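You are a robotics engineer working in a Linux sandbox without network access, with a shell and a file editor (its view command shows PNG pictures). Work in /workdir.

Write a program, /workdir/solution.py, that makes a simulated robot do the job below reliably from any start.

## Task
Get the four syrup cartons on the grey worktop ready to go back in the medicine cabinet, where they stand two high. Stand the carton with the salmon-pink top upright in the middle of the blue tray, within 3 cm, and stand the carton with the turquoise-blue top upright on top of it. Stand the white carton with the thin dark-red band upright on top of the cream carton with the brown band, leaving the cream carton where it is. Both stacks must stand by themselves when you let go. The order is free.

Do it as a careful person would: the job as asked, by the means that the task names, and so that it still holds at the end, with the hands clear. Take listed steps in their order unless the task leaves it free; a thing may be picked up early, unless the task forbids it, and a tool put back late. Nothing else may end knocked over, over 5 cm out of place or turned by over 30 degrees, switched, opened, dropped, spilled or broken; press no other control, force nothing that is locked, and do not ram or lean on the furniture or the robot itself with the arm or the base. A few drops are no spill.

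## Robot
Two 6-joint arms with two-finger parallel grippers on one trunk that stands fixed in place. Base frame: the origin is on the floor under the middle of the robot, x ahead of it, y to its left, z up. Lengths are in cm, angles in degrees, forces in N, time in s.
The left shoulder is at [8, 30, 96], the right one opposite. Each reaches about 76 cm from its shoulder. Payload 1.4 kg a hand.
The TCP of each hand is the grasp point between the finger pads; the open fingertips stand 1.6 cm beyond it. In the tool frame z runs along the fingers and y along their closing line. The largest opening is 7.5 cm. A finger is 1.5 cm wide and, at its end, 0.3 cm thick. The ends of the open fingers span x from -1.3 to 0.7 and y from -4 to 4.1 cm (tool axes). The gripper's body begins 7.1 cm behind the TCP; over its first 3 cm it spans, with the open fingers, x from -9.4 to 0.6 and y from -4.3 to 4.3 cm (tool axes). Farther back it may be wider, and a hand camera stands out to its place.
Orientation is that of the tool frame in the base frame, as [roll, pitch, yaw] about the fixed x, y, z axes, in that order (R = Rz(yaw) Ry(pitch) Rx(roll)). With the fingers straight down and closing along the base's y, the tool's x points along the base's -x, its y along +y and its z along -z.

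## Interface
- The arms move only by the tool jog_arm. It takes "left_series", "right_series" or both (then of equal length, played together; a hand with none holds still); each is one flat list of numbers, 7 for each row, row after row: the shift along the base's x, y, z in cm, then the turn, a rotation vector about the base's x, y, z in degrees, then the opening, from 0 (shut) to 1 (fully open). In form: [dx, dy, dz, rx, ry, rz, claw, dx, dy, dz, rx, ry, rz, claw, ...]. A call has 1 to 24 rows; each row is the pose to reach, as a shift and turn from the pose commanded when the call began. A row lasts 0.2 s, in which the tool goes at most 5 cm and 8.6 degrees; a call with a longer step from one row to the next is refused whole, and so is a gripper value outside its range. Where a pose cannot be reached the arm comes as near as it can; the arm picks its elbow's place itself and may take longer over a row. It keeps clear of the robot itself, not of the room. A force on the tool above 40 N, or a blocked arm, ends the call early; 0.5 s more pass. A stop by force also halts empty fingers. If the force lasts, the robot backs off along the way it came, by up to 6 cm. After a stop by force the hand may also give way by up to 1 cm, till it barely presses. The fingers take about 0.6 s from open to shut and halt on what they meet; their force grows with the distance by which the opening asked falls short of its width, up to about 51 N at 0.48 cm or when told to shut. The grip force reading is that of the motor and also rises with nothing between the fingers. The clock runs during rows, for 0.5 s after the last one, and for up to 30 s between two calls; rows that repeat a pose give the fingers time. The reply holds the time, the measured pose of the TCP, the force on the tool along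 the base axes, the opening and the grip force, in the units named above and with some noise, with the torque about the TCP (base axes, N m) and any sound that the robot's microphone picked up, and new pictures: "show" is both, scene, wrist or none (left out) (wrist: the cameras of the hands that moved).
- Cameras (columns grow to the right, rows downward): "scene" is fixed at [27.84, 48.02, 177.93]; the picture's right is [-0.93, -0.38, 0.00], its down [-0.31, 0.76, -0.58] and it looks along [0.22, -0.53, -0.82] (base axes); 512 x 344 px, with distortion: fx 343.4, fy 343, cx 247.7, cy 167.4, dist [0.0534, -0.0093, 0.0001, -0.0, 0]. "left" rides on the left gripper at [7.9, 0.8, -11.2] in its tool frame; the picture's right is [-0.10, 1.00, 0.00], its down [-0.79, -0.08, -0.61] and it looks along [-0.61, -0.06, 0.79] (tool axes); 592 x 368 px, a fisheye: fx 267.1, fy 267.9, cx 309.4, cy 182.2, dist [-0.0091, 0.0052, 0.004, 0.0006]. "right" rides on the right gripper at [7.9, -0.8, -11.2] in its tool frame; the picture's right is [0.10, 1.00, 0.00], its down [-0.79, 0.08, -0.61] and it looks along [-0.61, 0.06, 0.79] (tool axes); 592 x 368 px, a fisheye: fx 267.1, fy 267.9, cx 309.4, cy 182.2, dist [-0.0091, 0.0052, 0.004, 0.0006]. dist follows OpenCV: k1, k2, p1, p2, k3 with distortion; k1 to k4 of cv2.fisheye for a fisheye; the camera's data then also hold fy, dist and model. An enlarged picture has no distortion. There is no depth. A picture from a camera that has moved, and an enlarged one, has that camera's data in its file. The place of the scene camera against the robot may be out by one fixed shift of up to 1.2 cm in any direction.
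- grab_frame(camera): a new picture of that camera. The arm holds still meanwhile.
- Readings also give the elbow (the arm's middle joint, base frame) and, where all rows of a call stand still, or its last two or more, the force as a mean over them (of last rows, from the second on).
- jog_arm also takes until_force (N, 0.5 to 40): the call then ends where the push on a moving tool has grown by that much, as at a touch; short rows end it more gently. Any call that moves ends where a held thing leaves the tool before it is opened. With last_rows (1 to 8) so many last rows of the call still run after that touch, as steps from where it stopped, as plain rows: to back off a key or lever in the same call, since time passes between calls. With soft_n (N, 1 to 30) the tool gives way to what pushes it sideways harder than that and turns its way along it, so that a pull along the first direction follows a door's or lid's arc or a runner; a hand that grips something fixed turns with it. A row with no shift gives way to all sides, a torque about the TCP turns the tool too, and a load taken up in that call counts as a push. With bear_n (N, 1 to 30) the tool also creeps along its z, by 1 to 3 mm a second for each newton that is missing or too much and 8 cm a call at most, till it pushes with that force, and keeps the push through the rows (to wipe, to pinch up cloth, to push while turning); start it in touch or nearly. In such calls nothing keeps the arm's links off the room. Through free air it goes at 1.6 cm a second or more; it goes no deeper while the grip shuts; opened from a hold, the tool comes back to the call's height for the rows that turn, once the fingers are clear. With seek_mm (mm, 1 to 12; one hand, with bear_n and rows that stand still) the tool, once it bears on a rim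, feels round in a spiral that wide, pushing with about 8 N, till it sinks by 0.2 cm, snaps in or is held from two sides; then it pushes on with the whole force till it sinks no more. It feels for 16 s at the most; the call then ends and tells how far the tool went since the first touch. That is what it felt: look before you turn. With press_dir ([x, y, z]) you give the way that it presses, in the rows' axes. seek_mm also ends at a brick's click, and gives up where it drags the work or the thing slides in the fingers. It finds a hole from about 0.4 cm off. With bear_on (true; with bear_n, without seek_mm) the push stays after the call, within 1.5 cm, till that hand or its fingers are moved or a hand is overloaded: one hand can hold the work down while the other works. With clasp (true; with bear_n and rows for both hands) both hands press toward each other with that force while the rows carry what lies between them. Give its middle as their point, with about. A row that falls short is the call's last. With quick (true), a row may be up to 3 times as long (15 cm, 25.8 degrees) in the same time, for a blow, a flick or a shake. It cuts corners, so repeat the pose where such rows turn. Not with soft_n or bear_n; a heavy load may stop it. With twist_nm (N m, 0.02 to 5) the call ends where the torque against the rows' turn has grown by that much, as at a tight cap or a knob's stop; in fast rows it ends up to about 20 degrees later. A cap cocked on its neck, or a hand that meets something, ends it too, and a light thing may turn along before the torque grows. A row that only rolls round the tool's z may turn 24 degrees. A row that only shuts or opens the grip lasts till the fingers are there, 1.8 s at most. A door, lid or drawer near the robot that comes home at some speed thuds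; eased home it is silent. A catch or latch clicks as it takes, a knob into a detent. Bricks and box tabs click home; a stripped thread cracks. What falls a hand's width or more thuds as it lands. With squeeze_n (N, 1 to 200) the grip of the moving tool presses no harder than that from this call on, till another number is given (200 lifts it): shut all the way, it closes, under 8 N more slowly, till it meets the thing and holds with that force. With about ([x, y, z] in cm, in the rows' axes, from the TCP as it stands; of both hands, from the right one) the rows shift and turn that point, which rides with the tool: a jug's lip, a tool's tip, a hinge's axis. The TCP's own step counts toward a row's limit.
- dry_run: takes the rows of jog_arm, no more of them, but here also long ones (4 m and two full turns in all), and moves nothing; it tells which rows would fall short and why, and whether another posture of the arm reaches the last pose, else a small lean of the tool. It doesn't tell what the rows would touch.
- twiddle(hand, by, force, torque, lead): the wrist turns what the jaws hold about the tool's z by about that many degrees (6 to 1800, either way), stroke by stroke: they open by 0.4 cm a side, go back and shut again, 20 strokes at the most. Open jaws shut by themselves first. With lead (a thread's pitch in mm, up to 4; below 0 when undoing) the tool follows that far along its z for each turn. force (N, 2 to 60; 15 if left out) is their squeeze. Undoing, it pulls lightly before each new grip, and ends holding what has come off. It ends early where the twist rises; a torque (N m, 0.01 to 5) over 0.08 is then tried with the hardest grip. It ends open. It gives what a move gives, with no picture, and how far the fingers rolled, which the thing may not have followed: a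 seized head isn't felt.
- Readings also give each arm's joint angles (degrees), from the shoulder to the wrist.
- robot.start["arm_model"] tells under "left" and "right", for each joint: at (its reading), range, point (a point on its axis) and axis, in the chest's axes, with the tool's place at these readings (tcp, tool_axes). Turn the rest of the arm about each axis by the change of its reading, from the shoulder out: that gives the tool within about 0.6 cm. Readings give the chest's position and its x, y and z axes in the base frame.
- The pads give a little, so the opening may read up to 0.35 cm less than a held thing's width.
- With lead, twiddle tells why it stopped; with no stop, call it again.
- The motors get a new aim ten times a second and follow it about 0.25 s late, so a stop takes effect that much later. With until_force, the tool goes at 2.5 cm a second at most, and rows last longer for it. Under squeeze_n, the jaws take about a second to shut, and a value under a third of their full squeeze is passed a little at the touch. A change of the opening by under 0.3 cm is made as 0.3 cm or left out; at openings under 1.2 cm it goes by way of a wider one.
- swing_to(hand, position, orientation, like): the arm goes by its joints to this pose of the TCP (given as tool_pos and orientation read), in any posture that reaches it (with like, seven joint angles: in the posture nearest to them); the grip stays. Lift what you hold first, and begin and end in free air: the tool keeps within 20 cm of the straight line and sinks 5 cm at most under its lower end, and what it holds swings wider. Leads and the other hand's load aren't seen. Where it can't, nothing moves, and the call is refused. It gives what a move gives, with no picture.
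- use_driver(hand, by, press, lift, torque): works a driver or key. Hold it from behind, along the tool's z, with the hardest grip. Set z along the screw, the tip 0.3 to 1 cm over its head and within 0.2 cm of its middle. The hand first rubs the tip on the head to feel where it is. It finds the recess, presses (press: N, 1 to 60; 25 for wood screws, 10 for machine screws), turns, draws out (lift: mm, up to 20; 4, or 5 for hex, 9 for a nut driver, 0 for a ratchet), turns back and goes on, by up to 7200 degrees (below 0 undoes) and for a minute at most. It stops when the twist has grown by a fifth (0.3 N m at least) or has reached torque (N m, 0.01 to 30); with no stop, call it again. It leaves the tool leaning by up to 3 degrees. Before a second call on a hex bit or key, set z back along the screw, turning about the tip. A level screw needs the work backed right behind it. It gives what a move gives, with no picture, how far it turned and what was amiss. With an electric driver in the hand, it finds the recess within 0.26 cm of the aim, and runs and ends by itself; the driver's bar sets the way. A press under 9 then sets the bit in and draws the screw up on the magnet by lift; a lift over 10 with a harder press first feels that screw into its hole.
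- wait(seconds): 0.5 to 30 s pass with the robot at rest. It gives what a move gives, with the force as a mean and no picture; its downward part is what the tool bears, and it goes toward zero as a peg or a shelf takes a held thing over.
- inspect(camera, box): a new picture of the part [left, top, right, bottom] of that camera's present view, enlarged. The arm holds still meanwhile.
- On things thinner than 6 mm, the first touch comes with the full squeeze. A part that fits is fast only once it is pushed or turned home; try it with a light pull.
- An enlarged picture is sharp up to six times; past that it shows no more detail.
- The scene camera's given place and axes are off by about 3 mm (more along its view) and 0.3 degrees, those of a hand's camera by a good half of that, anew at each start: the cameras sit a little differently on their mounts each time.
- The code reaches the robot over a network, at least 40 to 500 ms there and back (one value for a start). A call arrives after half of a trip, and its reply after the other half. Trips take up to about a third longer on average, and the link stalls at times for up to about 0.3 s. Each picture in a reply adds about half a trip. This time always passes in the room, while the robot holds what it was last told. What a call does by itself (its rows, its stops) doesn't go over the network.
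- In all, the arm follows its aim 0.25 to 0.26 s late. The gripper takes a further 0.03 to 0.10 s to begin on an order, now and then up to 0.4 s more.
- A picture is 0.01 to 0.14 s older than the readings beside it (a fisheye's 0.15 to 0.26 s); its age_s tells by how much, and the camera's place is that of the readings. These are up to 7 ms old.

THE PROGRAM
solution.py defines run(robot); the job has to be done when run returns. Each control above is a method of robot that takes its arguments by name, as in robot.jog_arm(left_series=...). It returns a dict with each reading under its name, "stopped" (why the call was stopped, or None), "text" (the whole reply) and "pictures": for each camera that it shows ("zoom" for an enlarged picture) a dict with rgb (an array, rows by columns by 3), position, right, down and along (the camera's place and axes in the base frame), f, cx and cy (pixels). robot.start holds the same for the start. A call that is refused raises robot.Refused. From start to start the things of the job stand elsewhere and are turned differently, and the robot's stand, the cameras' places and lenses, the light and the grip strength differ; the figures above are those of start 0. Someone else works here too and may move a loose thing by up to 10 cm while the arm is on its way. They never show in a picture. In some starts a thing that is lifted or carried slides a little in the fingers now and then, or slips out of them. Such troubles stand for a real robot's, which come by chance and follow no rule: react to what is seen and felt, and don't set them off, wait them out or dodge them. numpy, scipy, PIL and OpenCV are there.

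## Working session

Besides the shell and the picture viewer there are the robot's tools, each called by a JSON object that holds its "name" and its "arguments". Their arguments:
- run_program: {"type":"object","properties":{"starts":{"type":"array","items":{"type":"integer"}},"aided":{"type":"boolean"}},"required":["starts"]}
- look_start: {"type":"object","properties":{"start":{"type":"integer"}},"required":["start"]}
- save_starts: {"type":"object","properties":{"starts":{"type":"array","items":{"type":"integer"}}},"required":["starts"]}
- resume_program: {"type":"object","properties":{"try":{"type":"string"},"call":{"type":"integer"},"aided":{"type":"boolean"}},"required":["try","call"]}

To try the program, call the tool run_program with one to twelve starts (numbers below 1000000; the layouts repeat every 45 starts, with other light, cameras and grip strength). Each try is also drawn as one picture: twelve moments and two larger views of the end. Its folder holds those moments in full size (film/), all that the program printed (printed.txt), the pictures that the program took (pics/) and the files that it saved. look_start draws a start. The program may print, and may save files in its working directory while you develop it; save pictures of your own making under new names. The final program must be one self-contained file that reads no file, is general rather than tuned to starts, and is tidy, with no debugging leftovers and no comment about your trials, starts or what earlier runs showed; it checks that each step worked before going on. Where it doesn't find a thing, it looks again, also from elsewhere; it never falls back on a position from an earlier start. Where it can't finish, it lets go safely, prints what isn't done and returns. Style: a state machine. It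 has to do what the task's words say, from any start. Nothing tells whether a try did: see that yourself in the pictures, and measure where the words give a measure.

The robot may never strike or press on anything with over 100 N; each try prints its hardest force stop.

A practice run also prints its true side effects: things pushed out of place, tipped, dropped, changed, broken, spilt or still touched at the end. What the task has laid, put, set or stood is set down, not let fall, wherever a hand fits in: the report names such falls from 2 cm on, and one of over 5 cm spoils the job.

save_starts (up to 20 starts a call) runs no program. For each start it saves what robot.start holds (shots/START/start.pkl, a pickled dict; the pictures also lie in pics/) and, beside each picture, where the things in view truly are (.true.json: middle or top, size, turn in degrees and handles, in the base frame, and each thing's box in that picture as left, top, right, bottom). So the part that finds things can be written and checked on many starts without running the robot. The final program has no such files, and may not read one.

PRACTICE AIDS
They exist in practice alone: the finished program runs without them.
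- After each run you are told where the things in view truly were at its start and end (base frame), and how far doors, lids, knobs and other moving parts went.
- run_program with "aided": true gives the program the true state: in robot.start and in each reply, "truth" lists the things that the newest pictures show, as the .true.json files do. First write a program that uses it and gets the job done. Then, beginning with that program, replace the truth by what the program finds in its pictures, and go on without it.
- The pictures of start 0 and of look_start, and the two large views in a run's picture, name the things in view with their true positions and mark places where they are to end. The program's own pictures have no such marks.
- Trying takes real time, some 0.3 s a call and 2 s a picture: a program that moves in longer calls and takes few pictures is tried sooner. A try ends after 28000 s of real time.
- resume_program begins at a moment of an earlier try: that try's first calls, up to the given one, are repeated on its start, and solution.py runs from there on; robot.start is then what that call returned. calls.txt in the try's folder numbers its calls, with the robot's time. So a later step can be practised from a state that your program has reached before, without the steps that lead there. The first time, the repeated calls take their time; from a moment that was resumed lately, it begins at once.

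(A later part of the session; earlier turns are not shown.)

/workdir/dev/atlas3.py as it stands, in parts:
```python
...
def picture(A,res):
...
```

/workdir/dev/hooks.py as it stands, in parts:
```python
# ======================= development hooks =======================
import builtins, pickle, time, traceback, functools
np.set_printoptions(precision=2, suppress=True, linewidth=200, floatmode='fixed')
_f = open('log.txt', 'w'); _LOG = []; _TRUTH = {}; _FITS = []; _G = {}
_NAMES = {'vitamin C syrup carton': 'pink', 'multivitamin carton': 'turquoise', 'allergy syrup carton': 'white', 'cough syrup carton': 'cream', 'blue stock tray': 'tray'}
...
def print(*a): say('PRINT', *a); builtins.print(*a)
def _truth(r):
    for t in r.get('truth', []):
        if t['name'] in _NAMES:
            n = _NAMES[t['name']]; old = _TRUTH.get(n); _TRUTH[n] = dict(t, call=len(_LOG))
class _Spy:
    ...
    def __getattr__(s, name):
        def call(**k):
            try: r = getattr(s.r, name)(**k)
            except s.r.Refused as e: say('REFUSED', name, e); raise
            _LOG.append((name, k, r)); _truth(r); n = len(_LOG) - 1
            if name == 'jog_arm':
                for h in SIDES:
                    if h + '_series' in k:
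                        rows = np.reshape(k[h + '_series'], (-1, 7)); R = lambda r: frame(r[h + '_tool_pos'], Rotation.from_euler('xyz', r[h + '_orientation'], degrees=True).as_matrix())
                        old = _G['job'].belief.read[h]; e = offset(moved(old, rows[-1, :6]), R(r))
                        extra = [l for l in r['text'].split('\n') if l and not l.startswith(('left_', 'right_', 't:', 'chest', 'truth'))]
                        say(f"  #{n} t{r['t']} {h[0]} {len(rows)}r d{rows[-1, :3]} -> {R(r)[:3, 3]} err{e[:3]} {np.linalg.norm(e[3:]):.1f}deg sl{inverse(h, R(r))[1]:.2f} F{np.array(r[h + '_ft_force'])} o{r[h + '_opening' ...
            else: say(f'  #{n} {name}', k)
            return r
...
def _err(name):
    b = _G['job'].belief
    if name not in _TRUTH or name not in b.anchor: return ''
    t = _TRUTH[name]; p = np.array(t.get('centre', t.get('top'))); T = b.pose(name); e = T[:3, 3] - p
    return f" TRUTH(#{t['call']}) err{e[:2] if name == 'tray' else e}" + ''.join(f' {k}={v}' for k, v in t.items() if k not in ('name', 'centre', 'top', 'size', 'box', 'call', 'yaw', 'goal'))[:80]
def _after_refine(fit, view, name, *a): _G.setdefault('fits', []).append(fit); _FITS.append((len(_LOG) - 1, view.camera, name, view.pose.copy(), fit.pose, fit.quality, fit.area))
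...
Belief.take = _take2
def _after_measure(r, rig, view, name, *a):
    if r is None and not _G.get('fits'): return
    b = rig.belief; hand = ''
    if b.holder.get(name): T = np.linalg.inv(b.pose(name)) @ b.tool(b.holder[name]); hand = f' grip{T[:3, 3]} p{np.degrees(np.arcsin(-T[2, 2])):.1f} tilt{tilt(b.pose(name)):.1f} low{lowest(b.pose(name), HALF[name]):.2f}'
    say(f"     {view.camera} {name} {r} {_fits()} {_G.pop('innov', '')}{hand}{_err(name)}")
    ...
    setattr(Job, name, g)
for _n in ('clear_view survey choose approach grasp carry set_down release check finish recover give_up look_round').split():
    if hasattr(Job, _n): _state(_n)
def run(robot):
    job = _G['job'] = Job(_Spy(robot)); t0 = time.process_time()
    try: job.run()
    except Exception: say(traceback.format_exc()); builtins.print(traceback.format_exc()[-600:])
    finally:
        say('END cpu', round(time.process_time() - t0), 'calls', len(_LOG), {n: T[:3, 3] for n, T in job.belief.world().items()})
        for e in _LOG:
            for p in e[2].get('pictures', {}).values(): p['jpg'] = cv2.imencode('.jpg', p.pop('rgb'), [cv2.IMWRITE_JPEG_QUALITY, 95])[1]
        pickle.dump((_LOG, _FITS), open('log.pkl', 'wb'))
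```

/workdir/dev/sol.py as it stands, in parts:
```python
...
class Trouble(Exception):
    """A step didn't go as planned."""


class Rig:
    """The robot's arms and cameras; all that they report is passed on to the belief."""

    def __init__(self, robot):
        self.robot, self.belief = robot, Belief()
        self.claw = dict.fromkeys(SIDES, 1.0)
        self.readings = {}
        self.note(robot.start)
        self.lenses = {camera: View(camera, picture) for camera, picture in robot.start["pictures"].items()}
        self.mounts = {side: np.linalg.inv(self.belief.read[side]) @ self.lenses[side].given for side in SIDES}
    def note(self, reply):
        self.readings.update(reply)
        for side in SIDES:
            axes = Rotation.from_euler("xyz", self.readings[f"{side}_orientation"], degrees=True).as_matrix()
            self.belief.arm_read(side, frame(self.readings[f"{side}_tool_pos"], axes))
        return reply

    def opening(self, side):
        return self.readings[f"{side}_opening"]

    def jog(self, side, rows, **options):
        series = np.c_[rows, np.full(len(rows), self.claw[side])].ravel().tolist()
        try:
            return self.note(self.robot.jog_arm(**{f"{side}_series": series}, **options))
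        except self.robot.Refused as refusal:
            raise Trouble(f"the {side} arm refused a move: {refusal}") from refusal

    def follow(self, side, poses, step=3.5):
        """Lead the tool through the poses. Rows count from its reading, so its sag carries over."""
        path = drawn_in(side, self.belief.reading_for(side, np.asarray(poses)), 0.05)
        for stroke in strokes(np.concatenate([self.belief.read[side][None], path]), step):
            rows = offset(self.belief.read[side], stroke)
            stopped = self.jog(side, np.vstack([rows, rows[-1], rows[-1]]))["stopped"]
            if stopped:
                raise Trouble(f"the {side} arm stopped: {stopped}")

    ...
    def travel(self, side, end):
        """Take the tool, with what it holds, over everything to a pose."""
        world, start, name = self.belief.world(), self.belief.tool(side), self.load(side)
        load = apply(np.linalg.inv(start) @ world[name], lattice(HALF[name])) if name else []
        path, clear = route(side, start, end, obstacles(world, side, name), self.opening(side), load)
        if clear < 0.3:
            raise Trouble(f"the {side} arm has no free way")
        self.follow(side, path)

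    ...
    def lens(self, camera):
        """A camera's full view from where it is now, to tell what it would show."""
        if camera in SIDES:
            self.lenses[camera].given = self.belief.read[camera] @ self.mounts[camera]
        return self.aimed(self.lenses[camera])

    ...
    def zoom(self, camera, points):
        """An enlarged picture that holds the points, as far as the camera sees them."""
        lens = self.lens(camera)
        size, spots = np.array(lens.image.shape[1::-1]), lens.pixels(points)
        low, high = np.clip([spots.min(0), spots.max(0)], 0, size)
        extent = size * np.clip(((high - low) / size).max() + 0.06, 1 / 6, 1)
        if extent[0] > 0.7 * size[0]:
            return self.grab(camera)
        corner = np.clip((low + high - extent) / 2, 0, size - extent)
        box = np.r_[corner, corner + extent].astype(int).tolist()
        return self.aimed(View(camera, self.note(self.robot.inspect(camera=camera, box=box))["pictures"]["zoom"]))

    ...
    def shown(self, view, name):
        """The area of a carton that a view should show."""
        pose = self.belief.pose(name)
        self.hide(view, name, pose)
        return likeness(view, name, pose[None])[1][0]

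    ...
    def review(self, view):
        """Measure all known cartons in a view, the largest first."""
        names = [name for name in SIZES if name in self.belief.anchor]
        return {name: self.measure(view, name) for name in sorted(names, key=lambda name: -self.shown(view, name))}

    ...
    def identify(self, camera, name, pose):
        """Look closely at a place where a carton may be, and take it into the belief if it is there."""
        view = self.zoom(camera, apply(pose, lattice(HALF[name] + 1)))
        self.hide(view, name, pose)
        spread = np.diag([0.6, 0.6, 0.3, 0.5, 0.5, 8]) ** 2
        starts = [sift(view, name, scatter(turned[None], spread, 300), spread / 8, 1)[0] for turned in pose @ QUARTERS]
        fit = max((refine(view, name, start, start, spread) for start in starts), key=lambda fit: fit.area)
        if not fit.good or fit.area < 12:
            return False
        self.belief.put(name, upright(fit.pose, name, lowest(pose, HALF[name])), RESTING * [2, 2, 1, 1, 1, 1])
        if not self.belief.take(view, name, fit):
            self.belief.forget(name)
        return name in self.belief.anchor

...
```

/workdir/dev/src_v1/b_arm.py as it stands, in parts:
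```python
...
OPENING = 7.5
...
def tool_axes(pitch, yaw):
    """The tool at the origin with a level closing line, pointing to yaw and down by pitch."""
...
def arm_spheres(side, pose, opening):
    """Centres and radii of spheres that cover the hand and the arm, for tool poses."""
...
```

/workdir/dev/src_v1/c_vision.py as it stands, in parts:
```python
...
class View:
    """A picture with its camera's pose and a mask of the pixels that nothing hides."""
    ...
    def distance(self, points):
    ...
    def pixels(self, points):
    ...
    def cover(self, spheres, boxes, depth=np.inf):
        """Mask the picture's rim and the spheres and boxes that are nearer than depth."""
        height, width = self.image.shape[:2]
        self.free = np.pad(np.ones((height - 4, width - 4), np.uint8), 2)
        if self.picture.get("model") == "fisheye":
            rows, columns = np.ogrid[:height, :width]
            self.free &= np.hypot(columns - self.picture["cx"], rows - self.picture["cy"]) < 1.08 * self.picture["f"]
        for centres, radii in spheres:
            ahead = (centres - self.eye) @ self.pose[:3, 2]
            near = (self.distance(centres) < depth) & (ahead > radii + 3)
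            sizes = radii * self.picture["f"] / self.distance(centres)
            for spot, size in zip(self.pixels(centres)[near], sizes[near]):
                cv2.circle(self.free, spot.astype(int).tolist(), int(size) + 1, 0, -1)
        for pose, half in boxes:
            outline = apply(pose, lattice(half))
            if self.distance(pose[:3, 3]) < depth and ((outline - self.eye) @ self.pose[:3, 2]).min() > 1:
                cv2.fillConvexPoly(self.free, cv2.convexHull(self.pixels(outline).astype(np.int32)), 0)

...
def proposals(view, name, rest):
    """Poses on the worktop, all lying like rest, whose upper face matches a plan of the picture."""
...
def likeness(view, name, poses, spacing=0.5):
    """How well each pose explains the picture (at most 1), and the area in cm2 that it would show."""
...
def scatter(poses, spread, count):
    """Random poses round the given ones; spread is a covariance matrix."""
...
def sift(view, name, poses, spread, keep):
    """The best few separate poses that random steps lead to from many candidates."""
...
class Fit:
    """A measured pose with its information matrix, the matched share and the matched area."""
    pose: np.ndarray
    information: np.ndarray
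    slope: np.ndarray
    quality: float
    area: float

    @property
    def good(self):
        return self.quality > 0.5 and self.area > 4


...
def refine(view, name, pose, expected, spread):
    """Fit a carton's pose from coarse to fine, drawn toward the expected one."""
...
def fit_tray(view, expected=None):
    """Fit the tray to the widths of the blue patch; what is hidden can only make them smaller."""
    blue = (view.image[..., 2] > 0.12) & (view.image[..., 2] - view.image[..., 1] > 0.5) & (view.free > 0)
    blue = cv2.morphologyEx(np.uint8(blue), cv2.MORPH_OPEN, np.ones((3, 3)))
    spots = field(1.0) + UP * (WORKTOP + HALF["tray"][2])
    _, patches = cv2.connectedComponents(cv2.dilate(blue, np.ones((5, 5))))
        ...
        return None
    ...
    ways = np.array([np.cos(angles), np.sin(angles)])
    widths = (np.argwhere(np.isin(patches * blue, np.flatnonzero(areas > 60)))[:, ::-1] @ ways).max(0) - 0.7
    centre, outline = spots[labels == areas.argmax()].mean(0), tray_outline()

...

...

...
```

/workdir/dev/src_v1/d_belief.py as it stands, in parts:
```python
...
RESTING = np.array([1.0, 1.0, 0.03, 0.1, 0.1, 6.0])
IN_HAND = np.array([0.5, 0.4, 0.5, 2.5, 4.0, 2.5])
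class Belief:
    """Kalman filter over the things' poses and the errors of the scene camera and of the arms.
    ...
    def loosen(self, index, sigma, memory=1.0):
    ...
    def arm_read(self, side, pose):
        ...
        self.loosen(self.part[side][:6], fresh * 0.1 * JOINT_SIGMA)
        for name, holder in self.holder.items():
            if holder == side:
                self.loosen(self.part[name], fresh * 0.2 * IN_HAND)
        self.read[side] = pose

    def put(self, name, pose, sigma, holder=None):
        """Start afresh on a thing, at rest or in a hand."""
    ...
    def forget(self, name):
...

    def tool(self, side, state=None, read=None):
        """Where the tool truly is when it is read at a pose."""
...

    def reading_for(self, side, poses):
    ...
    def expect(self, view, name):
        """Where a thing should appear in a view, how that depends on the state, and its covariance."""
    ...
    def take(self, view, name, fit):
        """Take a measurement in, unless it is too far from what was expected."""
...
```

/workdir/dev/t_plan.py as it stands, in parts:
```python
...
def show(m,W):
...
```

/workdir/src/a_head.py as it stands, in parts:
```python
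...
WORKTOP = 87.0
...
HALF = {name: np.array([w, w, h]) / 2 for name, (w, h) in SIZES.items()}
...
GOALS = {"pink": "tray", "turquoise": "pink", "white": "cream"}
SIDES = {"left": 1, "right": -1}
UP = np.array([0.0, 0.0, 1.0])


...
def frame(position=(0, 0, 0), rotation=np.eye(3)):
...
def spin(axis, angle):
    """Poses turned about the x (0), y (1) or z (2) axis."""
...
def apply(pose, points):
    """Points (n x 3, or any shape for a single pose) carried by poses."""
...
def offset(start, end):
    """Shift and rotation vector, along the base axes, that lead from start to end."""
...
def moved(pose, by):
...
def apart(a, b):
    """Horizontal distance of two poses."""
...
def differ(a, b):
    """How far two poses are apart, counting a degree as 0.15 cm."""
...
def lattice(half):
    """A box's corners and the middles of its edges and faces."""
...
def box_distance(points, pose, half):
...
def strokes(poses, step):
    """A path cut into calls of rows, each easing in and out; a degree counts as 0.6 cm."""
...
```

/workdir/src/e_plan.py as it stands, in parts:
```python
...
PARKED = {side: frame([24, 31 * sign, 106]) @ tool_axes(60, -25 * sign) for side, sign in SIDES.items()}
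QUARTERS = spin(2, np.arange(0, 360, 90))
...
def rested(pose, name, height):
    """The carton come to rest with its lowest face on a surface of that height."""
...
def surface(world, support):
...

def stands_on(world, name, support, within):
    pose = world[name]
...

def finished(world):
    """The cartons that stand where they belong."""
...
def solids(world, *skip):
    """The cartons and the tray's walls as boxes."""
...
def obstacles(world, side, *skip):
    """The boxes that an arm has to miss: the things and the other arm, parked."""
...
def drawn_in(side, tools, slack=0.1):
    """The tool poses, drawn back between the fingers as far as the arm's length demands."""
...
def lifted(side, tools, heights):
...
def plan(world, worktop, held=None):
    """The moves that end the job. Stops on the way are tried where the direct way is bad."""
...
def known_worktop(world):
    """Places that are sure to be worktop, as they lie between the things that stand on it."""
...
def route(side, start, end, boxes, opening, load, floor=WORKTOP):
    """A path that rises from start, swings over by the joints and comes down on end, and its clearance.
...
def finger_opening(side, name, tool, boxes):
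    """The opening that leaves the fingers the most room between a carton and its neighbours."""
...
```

```bash
cd /workdir; python - <<'E'
def sub(path,old,new):
    s=open(path).read(); assert s.count(old)==1,(path,old); open(path,'w').write(s.replace(old,new))
p='src/c_vision.py'
sub(p,'sizes = radii * self.picture["f"] / self.distance(centres)','sizes = (radii + 0.3) * self.picture["f"] / self.distance(centres)')
sub(p,'''    area: float

    @property
    def good(self):
        return self.quality > 0.5 and self.area > 4
''','''    area: float
''')
sub(p,'''    widths = (np.argwhere(np.isin(patches * blue, np.flatnonzero(areas > 60)))[:, ::-1] @ ways).max(0) - 0.7
''','''    pixels = np.argwhere(np.isin(patches * blue, np.flatnonzero(areas > 60)))
    outermost = pixels[(pixels[:, ::-1] @ ways).argmax(0)]
    unhidden = cv2.erode(view.free, np.ones((7, 7)))[tuple(outermost.T)] > 0
    if unhidden.mean() < 0.5:
        return None
    ways, widths = ways[:, unhidden], (outermost[:, ::-1] * ways.T).sum(1)[unhidden] - 0.7
''')
sub(p,'"""Fit the tray to the widths of the blue patch; what is hidden can only make them smaller."""','"""Fit the tray to how far the blue patch reaches in each direction where nothing hides it."""')
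E
cat > src/f_rig.py <<'E'


# ---------------------------------------------------------------- moving and looking

SQUEEZE = 20


class Trouble(Exception):
    """A step didn't go as planned."""


class Rig:
    """The robot's arms and cameras; all that they report is passed on to the belief."""

    def __init__(self, robot):
        self.robot, self.belief = robot, Belief()
        self.claw = dict.fromkeys(SIDES, 1.0)
        self.readings = {}
        self.note(robot.start)
        self.lenses = {camera: View(camera, picture) for camera, picture in robot.start["pictures"].items()}
        self.mounts = {side: np.linalg.inv(self.belief.read[side]) @ self.lenses[side].given for side in SIDES}

    def note(self, reply):
        self.readings.update(reply)
        for side in SIDES:
            axes = Rotation.from_euler("xyz", self.readings[f"{side}_orientation"], degrees=True).as_matrix()
            self.belief.arm_read(side, frame(self.readings[f"{side}_tool_pos"], axes))
        return reply

    def opening(self, side):
        return self.readings[f"{side}_opening"]

    def grips(self, side, name):
        return self.claw[side] == 0 and abs(self.opening(side) - 2 * HALF[name][0]) < 0.7

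    def jog(self, side, rows, **options):
        series = np.c_[rows, np.full(len(rows), self.claw[side])].ravel().tolist()
        try:
            stopped = self.note(self.robot.jog_arm(**{f"{side}_series": series}, **options))["stopped"]
        except self.robot.Refused as refusal:
            raise Trouble(f"the {side} arm refused a move: {refusal}") from refusal
        if stopped:
            raise Trouble(f"the {side} arm stopped: {stopped}")
        name = self.belief.load(side)
        if name and self.claw[side] == 0 and not self.grips(side, name):
            raise Trouble(f"the {name} carton has slipped out")

    def set_fingers(self, side, opening):
        self.claw[side] = opening / OPENING
        self.jog(side, np.zeros((4, 6)), squeeze_n=SQUEEZE)

    def follow(self, side, poses, step=3.5):
        """Lead the tool through the poses. Rows count from its reading, so its sag carries over."""
        path = drawn_in(side, self.belief.reading_for(side, np.asarray(poses)), 0.05)
        for stroke in strokes(np.concatenate([self.belief.read[side][None], path]), step):
            rows = offset(self.belief.read[side], stroke)
            self.jog(side, np.vstack([rows, rows[-1], rows[-1]]))

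    def settle(self, side, pose, within, tries=4):
        """Take up what the soft joints leave of a move."""
        for _ in range(tries):
            if differ(self.belief.tool(side), pose) > within:
                self.follow(side, [pose], 1.0)

    def rise(self, side, height):
        self.follow(side, lifted(side, self.belief.tool(side), np.linspace(0, height, 5)[1:]), 1.5)

    def travel(self, side, end):
        """Take the tool, with what it holds, over everything to a pose; higher while a thing is missing."""
        world, start, name = self.belief.world(), self.belief.tool(side), self.belief.load(side)
        load = apply(np.linalg.inv(start) @ world[name], lattice(HALF[name])) if name else []
        floor = WORKTOP + (2 * HALF["pink"][2] if self.belief.missing() else 0)
        path, clear = route(side, start, end, obstacles(world, side, name), self.opening(side), load, floor)
        if clear < 0.3:
            raise Trouble(f"the {side} arm has no free way")
        self.follow(side, path)

    def park(self, side):
        if differ(self.belief.tool(side), PARKED[side]) > 6:
            self.travel(side, PARKED[side])

    def touch_down(self, side, landing):
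        """Lower the tool toward a pose in short steps, until it sinks no more because its load is borne."""
        stalls = 0
        for _ in range(24):
            tool = self.belief.tool(side)
            height = tool[2, 3] - landing[2, 3]
            if stalls >= (3 if height < 0.7 else 6) or height < -1.5:
                break
            aim = self.belief.reading_for(side, lifted(side, landing, max(height - 0.5, 0)))
            row = np.clip(0.7 * offset(self.belief.read[side], aim), -2, 2)
            row[2] = -0.5
            self.jog(side, np.array([row / 2, row, row]))
            stalls = stalls + 1 if tool[2, 3] - self.belief.tool(side)[2, 3] < 0.17 else 0
        if stalls < 3 or abs(height) > 1.5:
            raise Trouble("the carton didn't touch down where it should")

    def aimed(self, view):
        view.pose = self.belief.camera(view)
        return view

    def lens(self, camera):
        """A camera's full view from where it is now, to tell what it would show."""
        if camera in SIDES:
            self.lenses[camera].given = self.belief.read[camera] @ self.mounts[camera]
        return self.aimed(self.lenses[camera])

    def grab(self, camera):
        return self.aimed(View(camera, self.note(self.robot.grab_frame(camera=camera))["pictures"][camera]))

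    def zoom(self, camera, points):
        """An enlarged picture that holds the points, as far as the camera sees them."""
        lens = self.lens(camera)
        size, spots = np.array(lens.image.shape[1::-1]), lens.pixels(points)
        low, high = np.clip([spots.min(0), spots.max(0)], 0, size)
        extent = size * np.clip(((high - low) / size).max() + 0.06, 1 / 6, 1)
        if extent[0] > 0.7 * size[0]:
            return self.grab(camera)
        corner = np.clip((low + high - extent) / 2, 0, size - extent)
        box = np.r_[corner, corner + extent].astype(int).tolist()
        return self.aimed(View(camera, self.note(self.robot.inspect(camera=camera, box=box))["pictures"]["zoom"]))

    def outline(self, *names):
        return np.concatenate([apply(self.belief.pose(name), lattice(HALF[name])) for name in names])

    def hide(self, view, name, pose=None):
        """Mask in a view what lies before a thing, or before anything if its pose isn't given."""
        arms = [arm_spheres(side, self.belief.tool(side), self.opening(side)) for side in SIDES]
        world = {other: place for other, place in self.belief.world().items() if other != name}
        if pose is None:
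            world.pop("tray", None)
        self.aimed(view).cover(arms, solids(world), np.inf if pose is None else view.distance(pose[:3, 3]))

    def shown(self, view, name):
        """The area of a carton that a view should show."""
        pose = self.belief.pose(name)
        self.hide(view, name, pose)
        return likeness(view, name, pose[None])[1][0]

    def measure(self, view, name):
        """Fit a carton where it is expected: True if it is there, False if not, None if that can't be told."""
        area = self.shown(view, name)
        if area < 8:
            return None
        expected, _, spread = self.belief.expect(view, name)
        spread += np.diag([0.1, 0.1, 0.1, 1, 1, 1]) ** 2
        fit = refine(view, name, expected, expected, 2 * spread)
        if fit.quality < 0.45:
            start = sift(view, name, scatter(expected[None], 2 * spread, 1500), spread / 8, 1)[0]
            fit = max(fit, refine(view, name, start, expected, 2 * spread), key=lambda fit: fit.area)
        if fit.quality > 0.28 and fit.area > 4:
            return self.belief.take(view, name, fit)
        return False if area > 14 else None

    def measure_tray(self, view):
        self.hide(view, "tray")
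        fit = fit_tray(view, self.belief.world().get("tray"))
        if fit is None or fit.quality < 0.7:
            return None
        if "tray" in self.belief.missing():
            self.belief.put("tray", fit.pose, RESTING)
        return self.belief.take(view, "tray", fit)

    def review(self, view):
        """Measure all known cartons in a view, the largest first."""
        names = [name for name in SIZES if name not in self.belief.missing()]
        return {name: self.measure(view, name) for name in sorted(names, key=lambda name: -self.shown(view, name))}

    def look(self, camera, *names):
        """Review a picture: of the named cartons, enlarged, unless they are hidden; else a full one."""
        if not names:
            return self.review(self.grab(camera))
        if max(self.shown(self.lens(camera), name) for name in names) < 8:
            return {}
        return self.review(self.zoom(camera, self.outline(*names)))

    def identify(self, camera, name, pose):
        """Look closely at a place where a carton may be, and take it into the belief if it is there."""
        view = self.zoom(camera, apply(pose, lattice(HALF[name] + 1)))
        self.hide(view, name, pose)
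        spread = np.diag([0.6, 0.6, 0.3, 0.5, 0.5, 8]) ** 2
        starts = [sift(view, name, scatter(turned[None], spread, 300), spread / 8, 1)[0] for turned in pose @ QUARTERS]
        fit = max((refine(view, name, start, start, spread) for start in starts), key=lambda fit: fit.area)
        if fit.quality < 0.45 or fit.area < 12:
            return False
        height = surface(self.belief.world(), support_of(self.belief.world(), name, fit.pose))
        self.belief.put(name, rested(fit.pose, name, height), RESTING * [2, 2, 1, 1, 1, 1])
        if not self.belief.take(view, name, fit):
            self.belief.forget(name)
        return name not in self.belief.missing()

    def find(self, view, name):
        """Search a view for a carton that stands on the worktop, in the tray or on another carton."""
        self.hide(view, name)
        standing = frame(UP * (WORKTOP + HALF[name][2]))
        world = self.belief.world()
        poses = [proposals(view, name, standing)]
        poses += [frame([*world[other][:2, 3], surface(world, other) + HALF[name][2]]) @ spin(2, np.arange(0, 360, 6))
                  for other in SIZES if other in world and not self.belief.holder[other]]
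        best = sift(view, name, np.concatenate(poses), np.diag([0.25, 0.25, 0, 0, 0, 5]) ** 2, 3)
        return any(self.identify(view.camera, name, pose)
                   for pose, score in zip(best, likeness(view, name, best)[0]) if score > 0.15)
E
python - <<'E'
def sub(path,old,new):
    s=open(path).read(); assert s.count(old)==1,(path,old); open(path,'w').write(s.replace(old,new))
p='/workdir/src/d_belief.py'
sub(p,'''        for name, holder in self.holder.items():
            if holder == side:
                self.loosen(self.part[name], fresh * 0.2 * IN_HAND)
''','''        if self.load(side):
            self.loosen(self.part[self.load(side)], fresh * 0.2 * IN_HAND)
''')
sub(p,'''    def tool(self, side, state=None, read=None):''','''    def missing(self):
        return [name for name in HALF if name not in self.anchor]

    def load(self, side):
        return next((name for name, holder in self.holder.items() if holder == side), None)

    def tool(self, side, state=None, read=None):''')
p='/workdir/src/e_plan.py'
sub(p,'''def stands_on(''','''def support_of(world, name, pose):
    """What a carton at a pose rests on: another carton, the tray, or None for the worktop."""
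    for other in SIZES:
        if other != name and other in world and apart(pose, world[other]) < 3 and pose[2, 3] > world[other][2, 3] + 5:
            return other
    return "tray" if "tray" in world and box_distance(pose[:3, 3] * [1, 1, 0] + UP * (WORKTOP + 1), world["tray"], HALF["tray"]) < 0 else None


def stands_on(''')
E
cat > src/g_job.py <<'E'


# ---------------------------------------------------------------- the state machine

MOST_SETBACKS = 12
HOVER = 4.5


class Job:
    """Each state is a method that does one step, checks it, and returns the next state."""

    def __init__(self, robot):
        self.rig = Rig(robot)
        self.belief = self.rig.belief
        self.move, self.planned, self.worktop = None, {}, None
        self.setbacks = 0

    def run(self):
        state = self.clear_view
        while state:
            try:
                state = state()
            except Trouble as trouble:
                print(f"Setback: {trouble}")
                self.setbacks += 1
                state = self.recover if self.setbacks < MOST_SETBACKS else self.give_up

    # ------------------------------------------------------------ what the states share

    def holding(self):
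        return self.move is not None and self.belief.load(self.move.side) is not None

    def gripping_pose(self):
        return self.belief.pose(self.move.name) @ self.move.grip

    def measured_grip(self):
        return np.linalg.inv(self.belief.pose(self.move.name)) @ self.belief.tool(self.move.side)

    def target(self):
        """The planned target, kept in its place on the support as that is now seen."""
        if self.move.support is None:
            return self.move.target
        shift = offset(self.planned[self.move.support], self.belief.pose(self.move.support))
        return moved(self.move.target, shift * [1, 1, 1, 0, 0, 0])

    def landing_pose(self):
        return self.target() @ self.measured_grip()

    def stack(self):
        return [name for name in (self.move.name, self.move.support) if name in SIZES]

    def judge(self, *reviews):
        """Forget the things that a picture misses and none shows in place; that is a setback."""
        gone = [name for name in HALF if any(review.get(name) is False for review in reviews)
                and not any(review.get(name) for review in reviews) and not self.belief.holder[name]]
        gone = [name for name in gone if name == "tray" or not self.rig.look("scene", name).get(name)]
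        for name in gone:
            self.belief.forget(name)
        if gone:
            raise Trouble(f"not where it was: {', '.join(gone)}")

    def overview(self):
        view = self.rig.zoom("scene", self.rig.outline(*HALF))
        return {**self.rig.review(view), "tray": self.rig.measure_tray(view)}

    def free_opening(self, tool):
        name, side = self.move.name, self.move.side
        return finger_opening(side, name, tool, obstacles(self.belief.world(), side, name))

    # ------------------------------------------------------------ the states

    def clear_view(self):
        for side in SIDES:
            x, y, z = self.belief.read[side][:3, 3]
            self.rig.follow(side, [frame([x, y, max(z, 102)]) @ tool_axes(84, 0), PARKED[side]])
        return self.survey

    def survey(self):
        for camera in ("scene", *SIDES):
            view = self.rig.grab(camera)
            if camera in SIDES:
                self.rig.review(view)
            elif "tray" in self.belief.missing():
                self.rig.measure_tray(view)
            for name in SIZES:
                if name in self.belief.missing():
                    self.rig.find(view, name)
            if camera == "scene" and "tray" in self.belief.missing():
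                self.rig.measure_tray(view)
        if self.belief.missing():
            for side in SIDES:
                self.rig.park(side)
            raise Trouble(f"not found: {', '.join(self.belief.missing())}")
        if self.worktop is None:
            self.worktop = known_worktop(self.belief.world())
        return self.choose

    def choose(self):
        self.planned = self.belief.world()
        if self.holding():
            self.move.grip = self.measured_grip()
        elif len(finished(self.planned)) == len(GOALS):
            return self.verify
        moves = plan(self.planned, self.worktop, self.move if self.holding() else None)
        if not moves:
            raise Trouble("no way was found to go on")
        self.move = moves[0]
        self.rig.park(OTHER[self.move.side])
        return self.carry if self.holding() else self.approach

    def approach(self):
        name, side = self.move.name, self.move.side
        depth = HALF[name][2] - self.move.grip[2, 3]
        self.rig.travel(side, lifted(side, self.gripping_pose(), depth + HOVER))
        self.judge(self.rig.look(side), self.rig.look("scene", name), self.overview())
        self.rig.set_fingers(side, self.free_opening(self.gripping_pose()))
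        self.rig.settle(side, lifted(side, self.gripping_pose(), depth + 2.5), 0.3)
        self.rig.follow(side, lifted(side, self.gripping_pose(), np.linspace(depth + 2.5, 0, 4)), 1.2)
        return self.grasp

    def grasp(self):
        name, side = self.move.name, self.move.side
        self.judge(self.rig.look(side))
        self.rig.settle(side, self.gripping_pose(), 0.3)
        self.rig.set_fingers(side, 0)
        if not self.rig.grips(side, name):
            raise Trouble(f"the fingers didn't close on the {name} carton")
        self.belief.put(name, self.belief.pose(name), IN_HAND, side)
        self.rig.rise(side, 3.5)
        self.rig.look(side)
        return self.choose

    def carry(self):
        name, side = self.move.name, self.move.side
        self.rig.travel(side, lifted(side, self.landing_pose(), HOVER + 0.5))
        self.belief.loosen(self.belief.part[name], IN_HAND)
        self.judge(self.rig.look(side), self.rig.look("scene", *self.stack()),
                   self.rig.look(OTHER[side], *self.stack()), self.overview())
        return self.set_down

    def set_down(self):
        name, side = self.move.name, self.move.side
        self.rig.follow(side, [lifted(side, self.landing_pose(), 2.5)], 1.2)
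        self.rig.settle(side, lifted(side, self.landing_pose(), 2.0), 0.6, 2)
        self.rig.touch_down(side, self.landing_pose())
        self.judge(self.rig.look(side), self.rig.look("scene", *self.stack()))
        return self.release

    def release(self):
        name, side = self.move.name, self.move.side
        world = self.belief.world()
        self.rig.set_fingers(side, self.free_opening(self.belief.tool(side)))
        self.belief.put(name, rested(world[name], name, surface(world, self.move.support)), RESTING * 0.7)
        self.rig.look(side)
        self.rig.rise(side, 7)
        self.judge(self.rig.look("scene", *self.stack()))
        return self.choose

    def verify(self):
        for side in SIDES:
            self.rig.park(side)
        self.judge(self.overview(), self.rig.look("scene", "pink", "turquoise"), self.rig.look("scene", "white", "cream"))
        if len(finished(self.belief.world())) < len(GOALS):
            raise Trouble("a carton is out of place")
        print("Both stacks stand.")

    def recover(self):
        for side in SIDES:
            name = self.belief.load(side)
            if name and not self.rig.grips(side, name):
                self.belief.forget(name)
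            if self.rig.claw[side] == 0 and not self.belief.load(side):
                self.rig.set_fingers(side, OPENING)
        if self.move and self.belief.tool(self.move.side)[2, 3] < 104 + 11 * self.holding():
            self.rig.rise(self.move.side, 6)
        return self.survey

    def give_up(self):
        print("Not done:", ", ".join(sorted(set(GOALS) - finished(self.belief.world()))))


def run(robot):
    Job(robot).run()
E
python - <<'E'
def sub(path,old,new):
    s=open(path).read(); assert s.count(old)==1,(path,old); open(path,'w').write(s.replace(old,new))
sub('/workdir/src/a_head.py','SIDES = {"left": 1, "right": -1}\n','SIDES = {"left": 1, "right": -1}\nOTHER = {"left": "right", "right": "left"}\n')
sub('/workdir/src/g_job.py','MOST_SETBACKS = 12','MOST_SETBACKS = 4')
p='/workdir/dev/hooks.py'
sub(p,"if l and not l.startswith(","if l and 'joints allow' not in l and not l.startswith(")
sub(p,"import builtins, pickle, time, traceback, functools","import builtins, pickle, time, traceback, functools, copy")
sub(p,"_FITS = []; _G = {}","_FITS = []; _G = {}; _SNAP = []")
sub(p,"pickle.dump((_LOG, _FITS), ","pickle.dump((_LOG, _FITS, _SNAP), ")
sub(p,"for _n in ('clear_view survey choose approach grasp carry set_down release check finish recover give_up look_round').split():","for _n in ('clear_view survey choose approach grasp carry set_down release check verify finish recover give_up look_round').split():")
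sub(p,"def _after_measure(","""_measure = Rig.measure
def _measure2(rig, view, name):
    if not _SNAP or _SNAP[-1][0] != len(_LOG) - 1: _SNAP.append((len(_LOG) - 1, view.camera, copy.deepcopy(rig.belief.__dict__), {k: v for k, v in rig.readings.items() if 'opening' in k}))
    return _measure(rig, view, name)
Rig.measure = _measure2
def _after_measure(""")
sub(p,"""''.join(f' {k}={v}' for k, v in t.items() if k not in ('name', 'centre', 'top', 'size', 'box', 'call', 'yaw', 'goal'))[:80]""","""(f" tilt={t['tilt']}" if t.get('tilt') else '')""")
sub(p,"""f" TRUTH(#{t['call']}) err""","""f" T{'' if t['call'] == len(_LOG) - 1 else '(old)'} err""")
sub(p,"call=len(_LOG))","call=len(_LOG) - 1)")
E
cd dev; python build.py hooks.py; python -c "import sol"
```

```text
1469 lines
```

{"name": "run_program", "arguments": {"starts": [3,5,6,7], "aided": true}}

```text
start 3: the program ran to its end; ended at 193 s after 135 calls; force stops 0; side effects: none; picture: runs/009_start3/film.png
truly, at the start (base frame, cm): vitamin C syrup carton middle [38.4, -14.6, 92.7], turned 92.0 degrees; blue stock tray top [66.3, 10.2, 87.3], turned -40.0 degrees; multivitamin carton middle [46.5, -23.8, 92.5], turned 173.0 degrees; allergy syrup carton middle [39.1, 8.1, 92.3], turned -88.0 degrees; cough syrup carton middle [45.7, 4.3, 92.3], turned 1.0 degrees; blue stock tray middle [66.3, 10.2, 89.5], turned -40.0 degrees; top supply chest drawer middle [59.2, -5.0, 74.4], slid to 0.0 (shut 0.0, open 44.5)
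truly, at the end (base frame, cm): vitamin C syrup carton middle [67.0, 9.8, 93.1], turned 162.0 degrees; blue stock tray top [66.5, 10.1, 87.3], turned -40.0 degrees; multivitamin carton middle [67.2, 9.5, 104.3], turned -109.0 degrees; allergy syrup carton middle [45.8, 4.4, 103.0], turned -90.0 degrees; cough syrup carton middle [45.7, 4.3, 92.3], turned 1.0 degrees
truly, parts that move: top supply chest drawer slides from 0 (shut) to 445 (open) mm: 0 at the start, 0 to 0 on the way, 0 at the end; second supply chest drawer slides from 0 (shut) to 445 (open) mm: 0 at the start, 0 to 0 on the way, 0 at the end
Both stacks stand.

start 5: the program ran to its end; ended at 169 s after 113 calls; force stops 0; side effects: none; picture: runs/009_start5/film.png
truly, at the start (base frame, cm): vitamin C syrup carton middle [51.7, -23.4, 92.7], turned 73.0 degrees; blue stock tray top [79.6, -13.5, 87.3], turned -153.0 degrees; multivitamin carton middle [54.8, -34.1, 92.5], turned 129.0 degrees; allergy syrup carton middle [66.1, 9.5, 92.3], turned 138.0 degrees; cough syrup carton middle [50.3, 0.7, 92.3], turned -18.0 degrees; top supply chest drawer middle [59.2, -10.0, 74.4], slid to 0.0 (shut 0.0, open 44.5); second supply chest drawer middle [59.2, -10.0, 60.9], slid to 0.0 (shut 0.0, open 44.5)
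truly, at the end (base frame, cm): vitamin C syrup carton middle [78.7, -14.1, 93.1], turned 102.0 degrees; multivitamin carton middle [78.9, -14.0, 104.3], turned 103.0 degrees; allergy syrup carton middle [50.3, 0.6, 103.0], turned 162.0 degrees; cough syrup carton middle [50.3, 0.7, 92.3], turned -18.0 degrees
truly, parts that move: top supply chest drawer slides from 0 (shut) to 445 (open) mm: 0 at the start, 0 to 0 on the way, 0 at the end; second supply chest drawer slides from 0 (shut) to 445 (open) mm: 0 at the start, 0 to 0 on the way, 0 at the end
Both stacks stand.

start 6: the program ran to its end; ended at 232 s after 127 calls; force stops 0; side effects: none; picture: runs/009_start6/film.png
truly, at the start (base frame, cm): vitamin C syrup carton middle [57.5, -4.4, 92.7], turned -89.0 degrees; blue stock tray top [76.3, -5.2, 87.3], turned 12.0 degrees; multivitamin carton middle [50.4, -23.3, 92.5], turned -7.0 degrees; allergy syrup carton middle [44.2, 11.5, 92.3], turned 88.0 degrees; cough syrup carton middle [47.2, 0.4, 92.3], turned 136.0 degrees; top supply chest drawer middle [64.2, -5.0, 74.4], slid to 0.0 (shut 0.0, open 44.5)
truly, at the end (base frame, cm): vitamin C syrup carton middle [75.4, -5.0, 93.1], turned -160.0 degrees; blue stock tray top [76.4, -5.2, 87.3], turned 12.0 degrees; multivitamin carton middle [75.7, -4.9, 104.3], turned 20.0 degrees; allergy syrup carton middle [47.7, -0.1, 103.0], turned 49.0 degrees; cough syrup carton middle [47.2, 0.4, 92.3], turned 135.0 degrees
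truly, parts that move: top supply chest drawer slides from 0 (shut) to 445 (open) mm: 0 at the start, 0 to 0 on the way, 0 at the end; second supply chest drawer slides from 0 (shut) to 445 (open) mm: 0 at the start, 0 to 0 on the way, 0 at the end
Setback: not where it was: tray
Both stacks stand.

start 7: the program ran to its end; ended at 183 s after 111 calls; force stops 0; side effects: none; picture: runs/009_start7/film.png
truly, at the start (base frame, cm): vitamin C syrup carton middle [51.3, -20.1, 92.7], turned -38.0 degrees; blue stock tray top [75.3, -12.1, 87.3], turned -169.0 degrees; multivitamin carton middle [45.0, -30.0, 92.5], turned 128.0 degrees; allergy syrup carton middle [55.6, 19.8, 92.3], turned -104.0 degrees; cough syrup carton middle [53.2, -1.3, 92.3], turned 172.0 degrees; top supply chest drawer middle [54.2, -5.0, 74.4], slid to 0.0 (shut 0.0, open 44.5); second supply chest drawer middle [54.2, -5.0, 60.9], slid to 0.0 (shut 0.0, open 44.5)
truly, at the end (base frame, cm): vitamin C syrup carton middle [76.7, -11.8, 93.1], turned 14.0 degrees; blue stock tray top [75.3, -12.1, 87.3], turned -169.0 degrees; multivitamin carton middle [76.8, -11.7, 104.3], turned 104.0 degrees; allergy syrup carton middle [53.4, -1.6, 103.0], turned -98.0 degrees; cough syrup carton middle [53.2, -1.3, 92.3], turned 172.0 degrees
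truly, parts that move: top supply chest drawer slides from 0 (shut) to 445 (open) mm: 0 at the start, 0 to 0 on the way, 0 at the end; second supply chest drawer slides from 0 (shut) to 445 (open) mm: 0 at the start, 0 to 0 on the way, 0 at the end
Both stacks stand.
```

```bash
cd /workdir/runs; cat > ../dev/brief.sh <<'E'
#!/bin/bash
# condensed log: brief.sh run [from-pattern] [to-pattern]
sed -e 's/innov\[[^]]*\] sd\[[^]]*\]//; s/ F\[[^]]*\]//; s/\[ \+/[/g; s/  */ /g' /workdir/runs/$1/log.txt | grep -v -e 'inspect' -e 'grab_frame' | cut -c1-${W:-170}
E
chmod +x ../dev/brief.sh; ../dev/brief.sh 009_start3 | awk '/== carry pink/,/== approach/' ; grep -h -e tray -e TROUBLE 009_start6/log.txt 009_start7/log.txt | cut -c1-200
```

```text
== carry pink
 route clear 4.3 top 108 0.1s
 #27 t49.1 l 17r d[15.98 12.39 6.84] -> [54.52 -1.73 104.08] err[-0.08 -0.11 -0.28] 0.8deg sl0.67 o4.36 g17.6 
 #28 t53.1 l 17r d[11.68 12.30 -3.89] -> [66.14 10.48 99.72] err[-0.06 -0.09 -0.47] 1.1deg sl0.34 o4.36 g18.0 
 left pink True q0.45/13 grip[0.04 -0.21 2.40] p38.1 tilt1.4 low91.88 T err[0.39 -0.31 -0.05] tilt=3
 scene pink False q0.17/4 q0.17/4 grip[0.04 -0.21 2.40] p38.1 tilt1.4 low91.88 T err[0.39 -0.31 -0.05] tilt=3
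 right pink False q0.04/1 q0.04/1 grip[0.04 -0.21 2.40] p38.1 tilt1.4 low91.88 T err[0.39 -0.31 -0.05] tilt=3
 scene cream True q0.90/39 T err[-0.07 -0.10 0.05]
 scene white True q0.73/27 T err[0.02 -0.10 0.06]
 scene turquoise True q0.78/23 T err[-0.06 -0.03 0.00]
 scene pink False q0.19/4 q0.19/4 grip[0.04 -0.21 2.40] p38.1 tilt1.4 low91.88 T err[0.39 -0.30 -0.05] tilt=3
 tray scene True q0.98 [66.20 9.82] T err[-0.11 -0.27]
== set_down pink
 #33 t56.2 l 5r d[0.11 0.04 -2.04] -> [66.00 10.61 95.79] err[-0.25 0.09 -1.89] 2.3deg sl1.71 o4.36 g17.7 
 #34 t57.8 l 5r d[0.25 -0.09 1.39] -> [66.45 10.44 97.81] err[0.20 -0.08 0.63] 1.2deg sl1.90 o4.36 g17.8 
 #35 t59.2 l 4r d[-0.20 0.08 -0.63] -> [66.25 10.44 97.60] err[0.00 -0.08 0.42] 0.7deg sl1.96 o4.36 g17.9 
 #36 t60.4 l 3r d[0.00 0.06 -0.50] -> [66.22 10.51 97.48] err[-0.03 0.01 0.38] 0.4deg sl2.01 o4.36 g17.8 
 #37 t61.6 l 3r d[0.02 0.01 -0.50] -> [66.24 10.46 97.63] err[-0.00 -0.06 0.65] 0.4deg sl1.92 o4.36 g17.9 
 #38 t62.9 l 3r d[0.01 0.04 -0.50] -> [66.29 10.48 97.38] err[0.04 -0.02 0.25] 0.3deg sl1.94 o4.36 g18.1 
 #39 t64.1 l 3r d[-0.03 0.03 -0.50] -> [66.20 10.58 96.56] err[-0.06 0.07 -0.32] 0.4deg sl2.17 o4.36 g18.0 
 #40 t65.3 l 3r d[0.04 -0.04 -0.50] -> [66.30 10.51 96.63] err[0.06 -0.03 0.57] 0.4deg sl2.20 o4.36 g17.7 
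 #41 t66.5 l 3r d[-0.03 0.00 -0.50] -> [66.20 10.54 95.94] err[-0.07 0.03 -0.19] 0.2deg sl2.36 o4.36 g18.2 
 #42 t67.7 l 3r d[0.04 -0.02 -0.50] -> [66.32 10.50 95.81] err[0.08 -0.02 0.37] 0.2deg sl2.41 o4.36 g18.6 
 #43 t69.0 l 3r d[-0.04 0.01 -0.50] -> [66.29 10.48 95.19] err[0.01 -0.03 -0.12] 0.1deg sl2.62 o4.36 g17.9 
 #44 t70.2 l 3r d[-0.02 0.02 -0.50] -> [66.61 10.38 95.17] err[0.34 -0.12 0.48] 1.2deg sl2.76 o4.36 g17.5 
 #45 t71.4 l 3r d[-0.24 0.09 -0.50] -> [66.69 10.39 95.11] err[0.32 -0.08 0.44] 1.0deg sl2.79 o4.36 g18.1 
 #46 t72.6 l 3r d[-0.30 0.09 -0.50] -> [66.70 10.40 95.11] err[0.31 -0.08 0.50] 1.4deg sl2.94 o4.36 g17.5 
 left pink True q0.48/14 grip[0.03 -0.22 2.39] p38.2 tilt1.8 low87.28 T err[0.27 -0.21 -0.25] tilt=6
 scene pink True q0.33/8 q0.34/8 grip[0.02 -0.18 2.39] p38.3 tilt2.2 low87.27 T err[0.26 -0.32 -0.23] tilt=6
== release pink
 #49 t74.8 l 4r d[0.00 0.00 0.00] -> [66.53 10.47 94.93] err[-0.17 0.07 -0.18] 0.7deg sl2.90 o7.44 g0.0 
 left pink True q0.60/20 T err[0.09 -0.45 -0.00]
 #51 t77.4 l 9r d[-0.08 0.02 6.97] -> [66.09 10.64 101.92] err[-0.36 0.15 0.02] 0.1deg sl0.41 o7.44 g0.0 
 scene pink True q0.60/20 T err[-0.06 -0.42 -0.00]
== choose pink
 PLAN tu l c3 p15 s0.0 b1.5 l0 pink[66.94 9.48] | wh l c2 p42 s0.0 b3.5 l0 cream[45.64 4.25] 0.5s
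== approach turquoise
     tray scene True q1.00 [76.10 -3.97] innov[ 0.00 -0.00 -0.00 -0.00  0.00 -0.00] sd[1.20 1.18 0.59] T err[-0.20  1.23]
  PLAN wh l c0 p42 s0.0 b3.5 l0 cream[47.35  0.82] | pi r c6 p15 s0.0 b2.5 l0 tray[75.37 -4.89] | tu r c8 p11 s0.6 b1.5 l4 pink[75.01 -5.02] 1.9s
     tray scene True q0.90 [77.07 -4.60] innov[ 0.08 -0.01  0.00 -0.00  0.00  0.14] sd[0.17 0.37 0.19] T err[0.71 0.61]
  PLAN wh l c0 p39 s0.3 b3.6 l0 cream[47.93  0.74] | pi r c7 p15 s0.6 b2.5 l0 tray[75.96 -4.97] | tu r c10 p11 s1.2 b1.5 l4 pink[75.59 -5.10] 0.3s
     tray scene True q0.88 [77.20 -4.60] innov[ 0.07 -0.02 -0.00 -0.00 -0.00  0.16] sd[0.13 0.27 0.15] T err[0.85 0.61]
  PLAN pi r c7 p15 s0.6 b2.5 l0 tray[76.01 -4.97] | tu r c10 p11 s1.2 b1.5 l4 pink[75.65 -5.10] 0.3s
     tray scene True q0.89 [77.05 -4.64] innov[ 0.06 -0.02 -0.00 -0.00 -0.00  0.08] sd[0.11 0.23 0.13] T err[0.70 0.58]
  PLAN pi r c2 p14 s0.7 b2.0 l0 tray[75.77 -5.09] | tu r c9 p11 s0.6 b1.5 l4 pink[75.40 -5.22] 0.1s
     tray scene True q0.87 [76.95 -4.63] innov[ 0.04  0.07  0.00 -0.00 -0.00  0.13] sd[0.09 0.20 0.12] T err[0.61 0.52]
     tray scene True q0.83 [76.96 -4.75] innov[ 0.05 -0.03  0.00 -0.00 -0.00  0.04] sd[0.08 0.18 0.11] T err[0.62 0.47]
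     tray scene False q0.85 [77.02 -4.62] innov[   0.07    0.11    0.00   -0.00    0.00 -179.81] sd[0.08 0.16 0.10] GATED T err[0.64 0.47]
TROUBLE not where it was: tray
PRINT Setback: not where it was: tray
     tray scene True q0.98 [76.98 -4.93] innov[-0.00  0.00  0.00  0.00 -0.00 -0.00] sd[1.02 1.03 0.10] T err[0.68 0.27]
     tray scene True q0.93 [77.05 -4.65] innov[ 0.06  0.28 -0.00  0.00 -0.00  0.26] sd[0.17 0.37 0.09] T err[0.72 0.39]
     tray scene True q0.76 [77.04 -4.72] innov[ 0.02  0.11  0.00  0.00  0.00 -0.18] sd[0.13 0.28 0.09] T err[0.62 0.40]
END cpu 15 calls 128 {'pink': array([75.98, -4.94, 93.10]), 'turquoise': array([ 76.15,  -4.71, 104.30]), 'white': array([ 48.22,   0.06, 103.07]), 'cream': array([47.74,  0.57, 92.36]), 'tray': array
     tray scene True q1.00 [ 74.61 -11.37] innov[ 0.00 -0.00  0.00  0.00  0.00  0.00] sd[1.19 1.19 0.61] T err[-0.69  0.73]
  PLAN wh l c0 p32 s0.0 b3.5 l0 cream[52.94 -1.17] | pi r c2 p20 s0.0 b3.5 l0 tray[ 74.91 -11.87] | tu r c5 p11 s0.6 b1.5 l0 pink[ 74.91 -11.87] 1.3s
     tray scene True q1.00 [ 75.03 -11.91] innov[ 0.09  0.05  0.00  0.00 -0.00  0.08] sd[0.33 0.32 0.19] T err[-0.32  0.17]
  PLAN wh l c0 p32 s0.1 b3.7 l0 cream[53.05 -1.12] | pi r c2 p20 s0.0 b3.5 l0 tray[ 74.96 -11.93] | tu r c5 p11 s0.6 b1.5 l0 pink[ 74.96 -11.93] 0.4s
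     tray scene True q1.00 [ 75.12 -11.95] innov[0.08 0.05 0.00 0.00 0.00 0.04] sd[0.24 0.24 0.16] T err[-0.24  0.11]
  PLAN pi r c2 p20 s0.0 b3.5 l0 tray[ 75.09 -12.00] | tu r c6 p11 s0.6 b1.5 l0 pink[ 75.09 -12.00] 0.4s
     tray scene True q1.00 [ 75.15 -12.06] innov[ 0.11 -0.06  0.00 -0.00 -0.00 -0.28] sd[0.20 0.20 0.14] T err[-0.25  0.09]
  PLAN pi r c2 p16 s0.3 b3.7 l0 tray[ 75.05 -12.02] | tu r c6 p11 s0.6 b1.5 l0 pink[ 75.05 -12.02] 0.1s
     tray scene True q0.97 [ 75.11 -11.99] innov[ 0.06  0.02 -0.00  0.00  0.00  0.15] sd[0.18 0.17 0.14] T err[-0.24  0.09]
     tray scene True q1.00 [ 74.91 -12.10] innov[-0.03 -0.03  0.00  0.00  0.00  0.15] sd[0.16 0.16 0.13] T err[-0.36  0.03]
     tray scene True q1.00 [ 74.96 -12.30] innov[-0.04 -0.22 -0.00  0.00  0.00  0.16] sd[0.15 0.14 0.12] T err[-0.31 -0.01]
     tray scene True q0.97 [ 74.95 -12.23] innov[-0.06 -0.13 -0.00 -0.00 -0.00  0.28] sd[0.14 0.13 0.11] T err[-0.30 -0.01]
END cpu 16 calls 112 {'tray': array([ 75.00, -12.11,  89.50]), 'pink': array([ 76.50, -11.58,  93.10]), 'turquoise': array([ 76.56, -11.57, 104.30]), 'white': array([ 53.18,  -1.47, 103.06]), 'cream':
```

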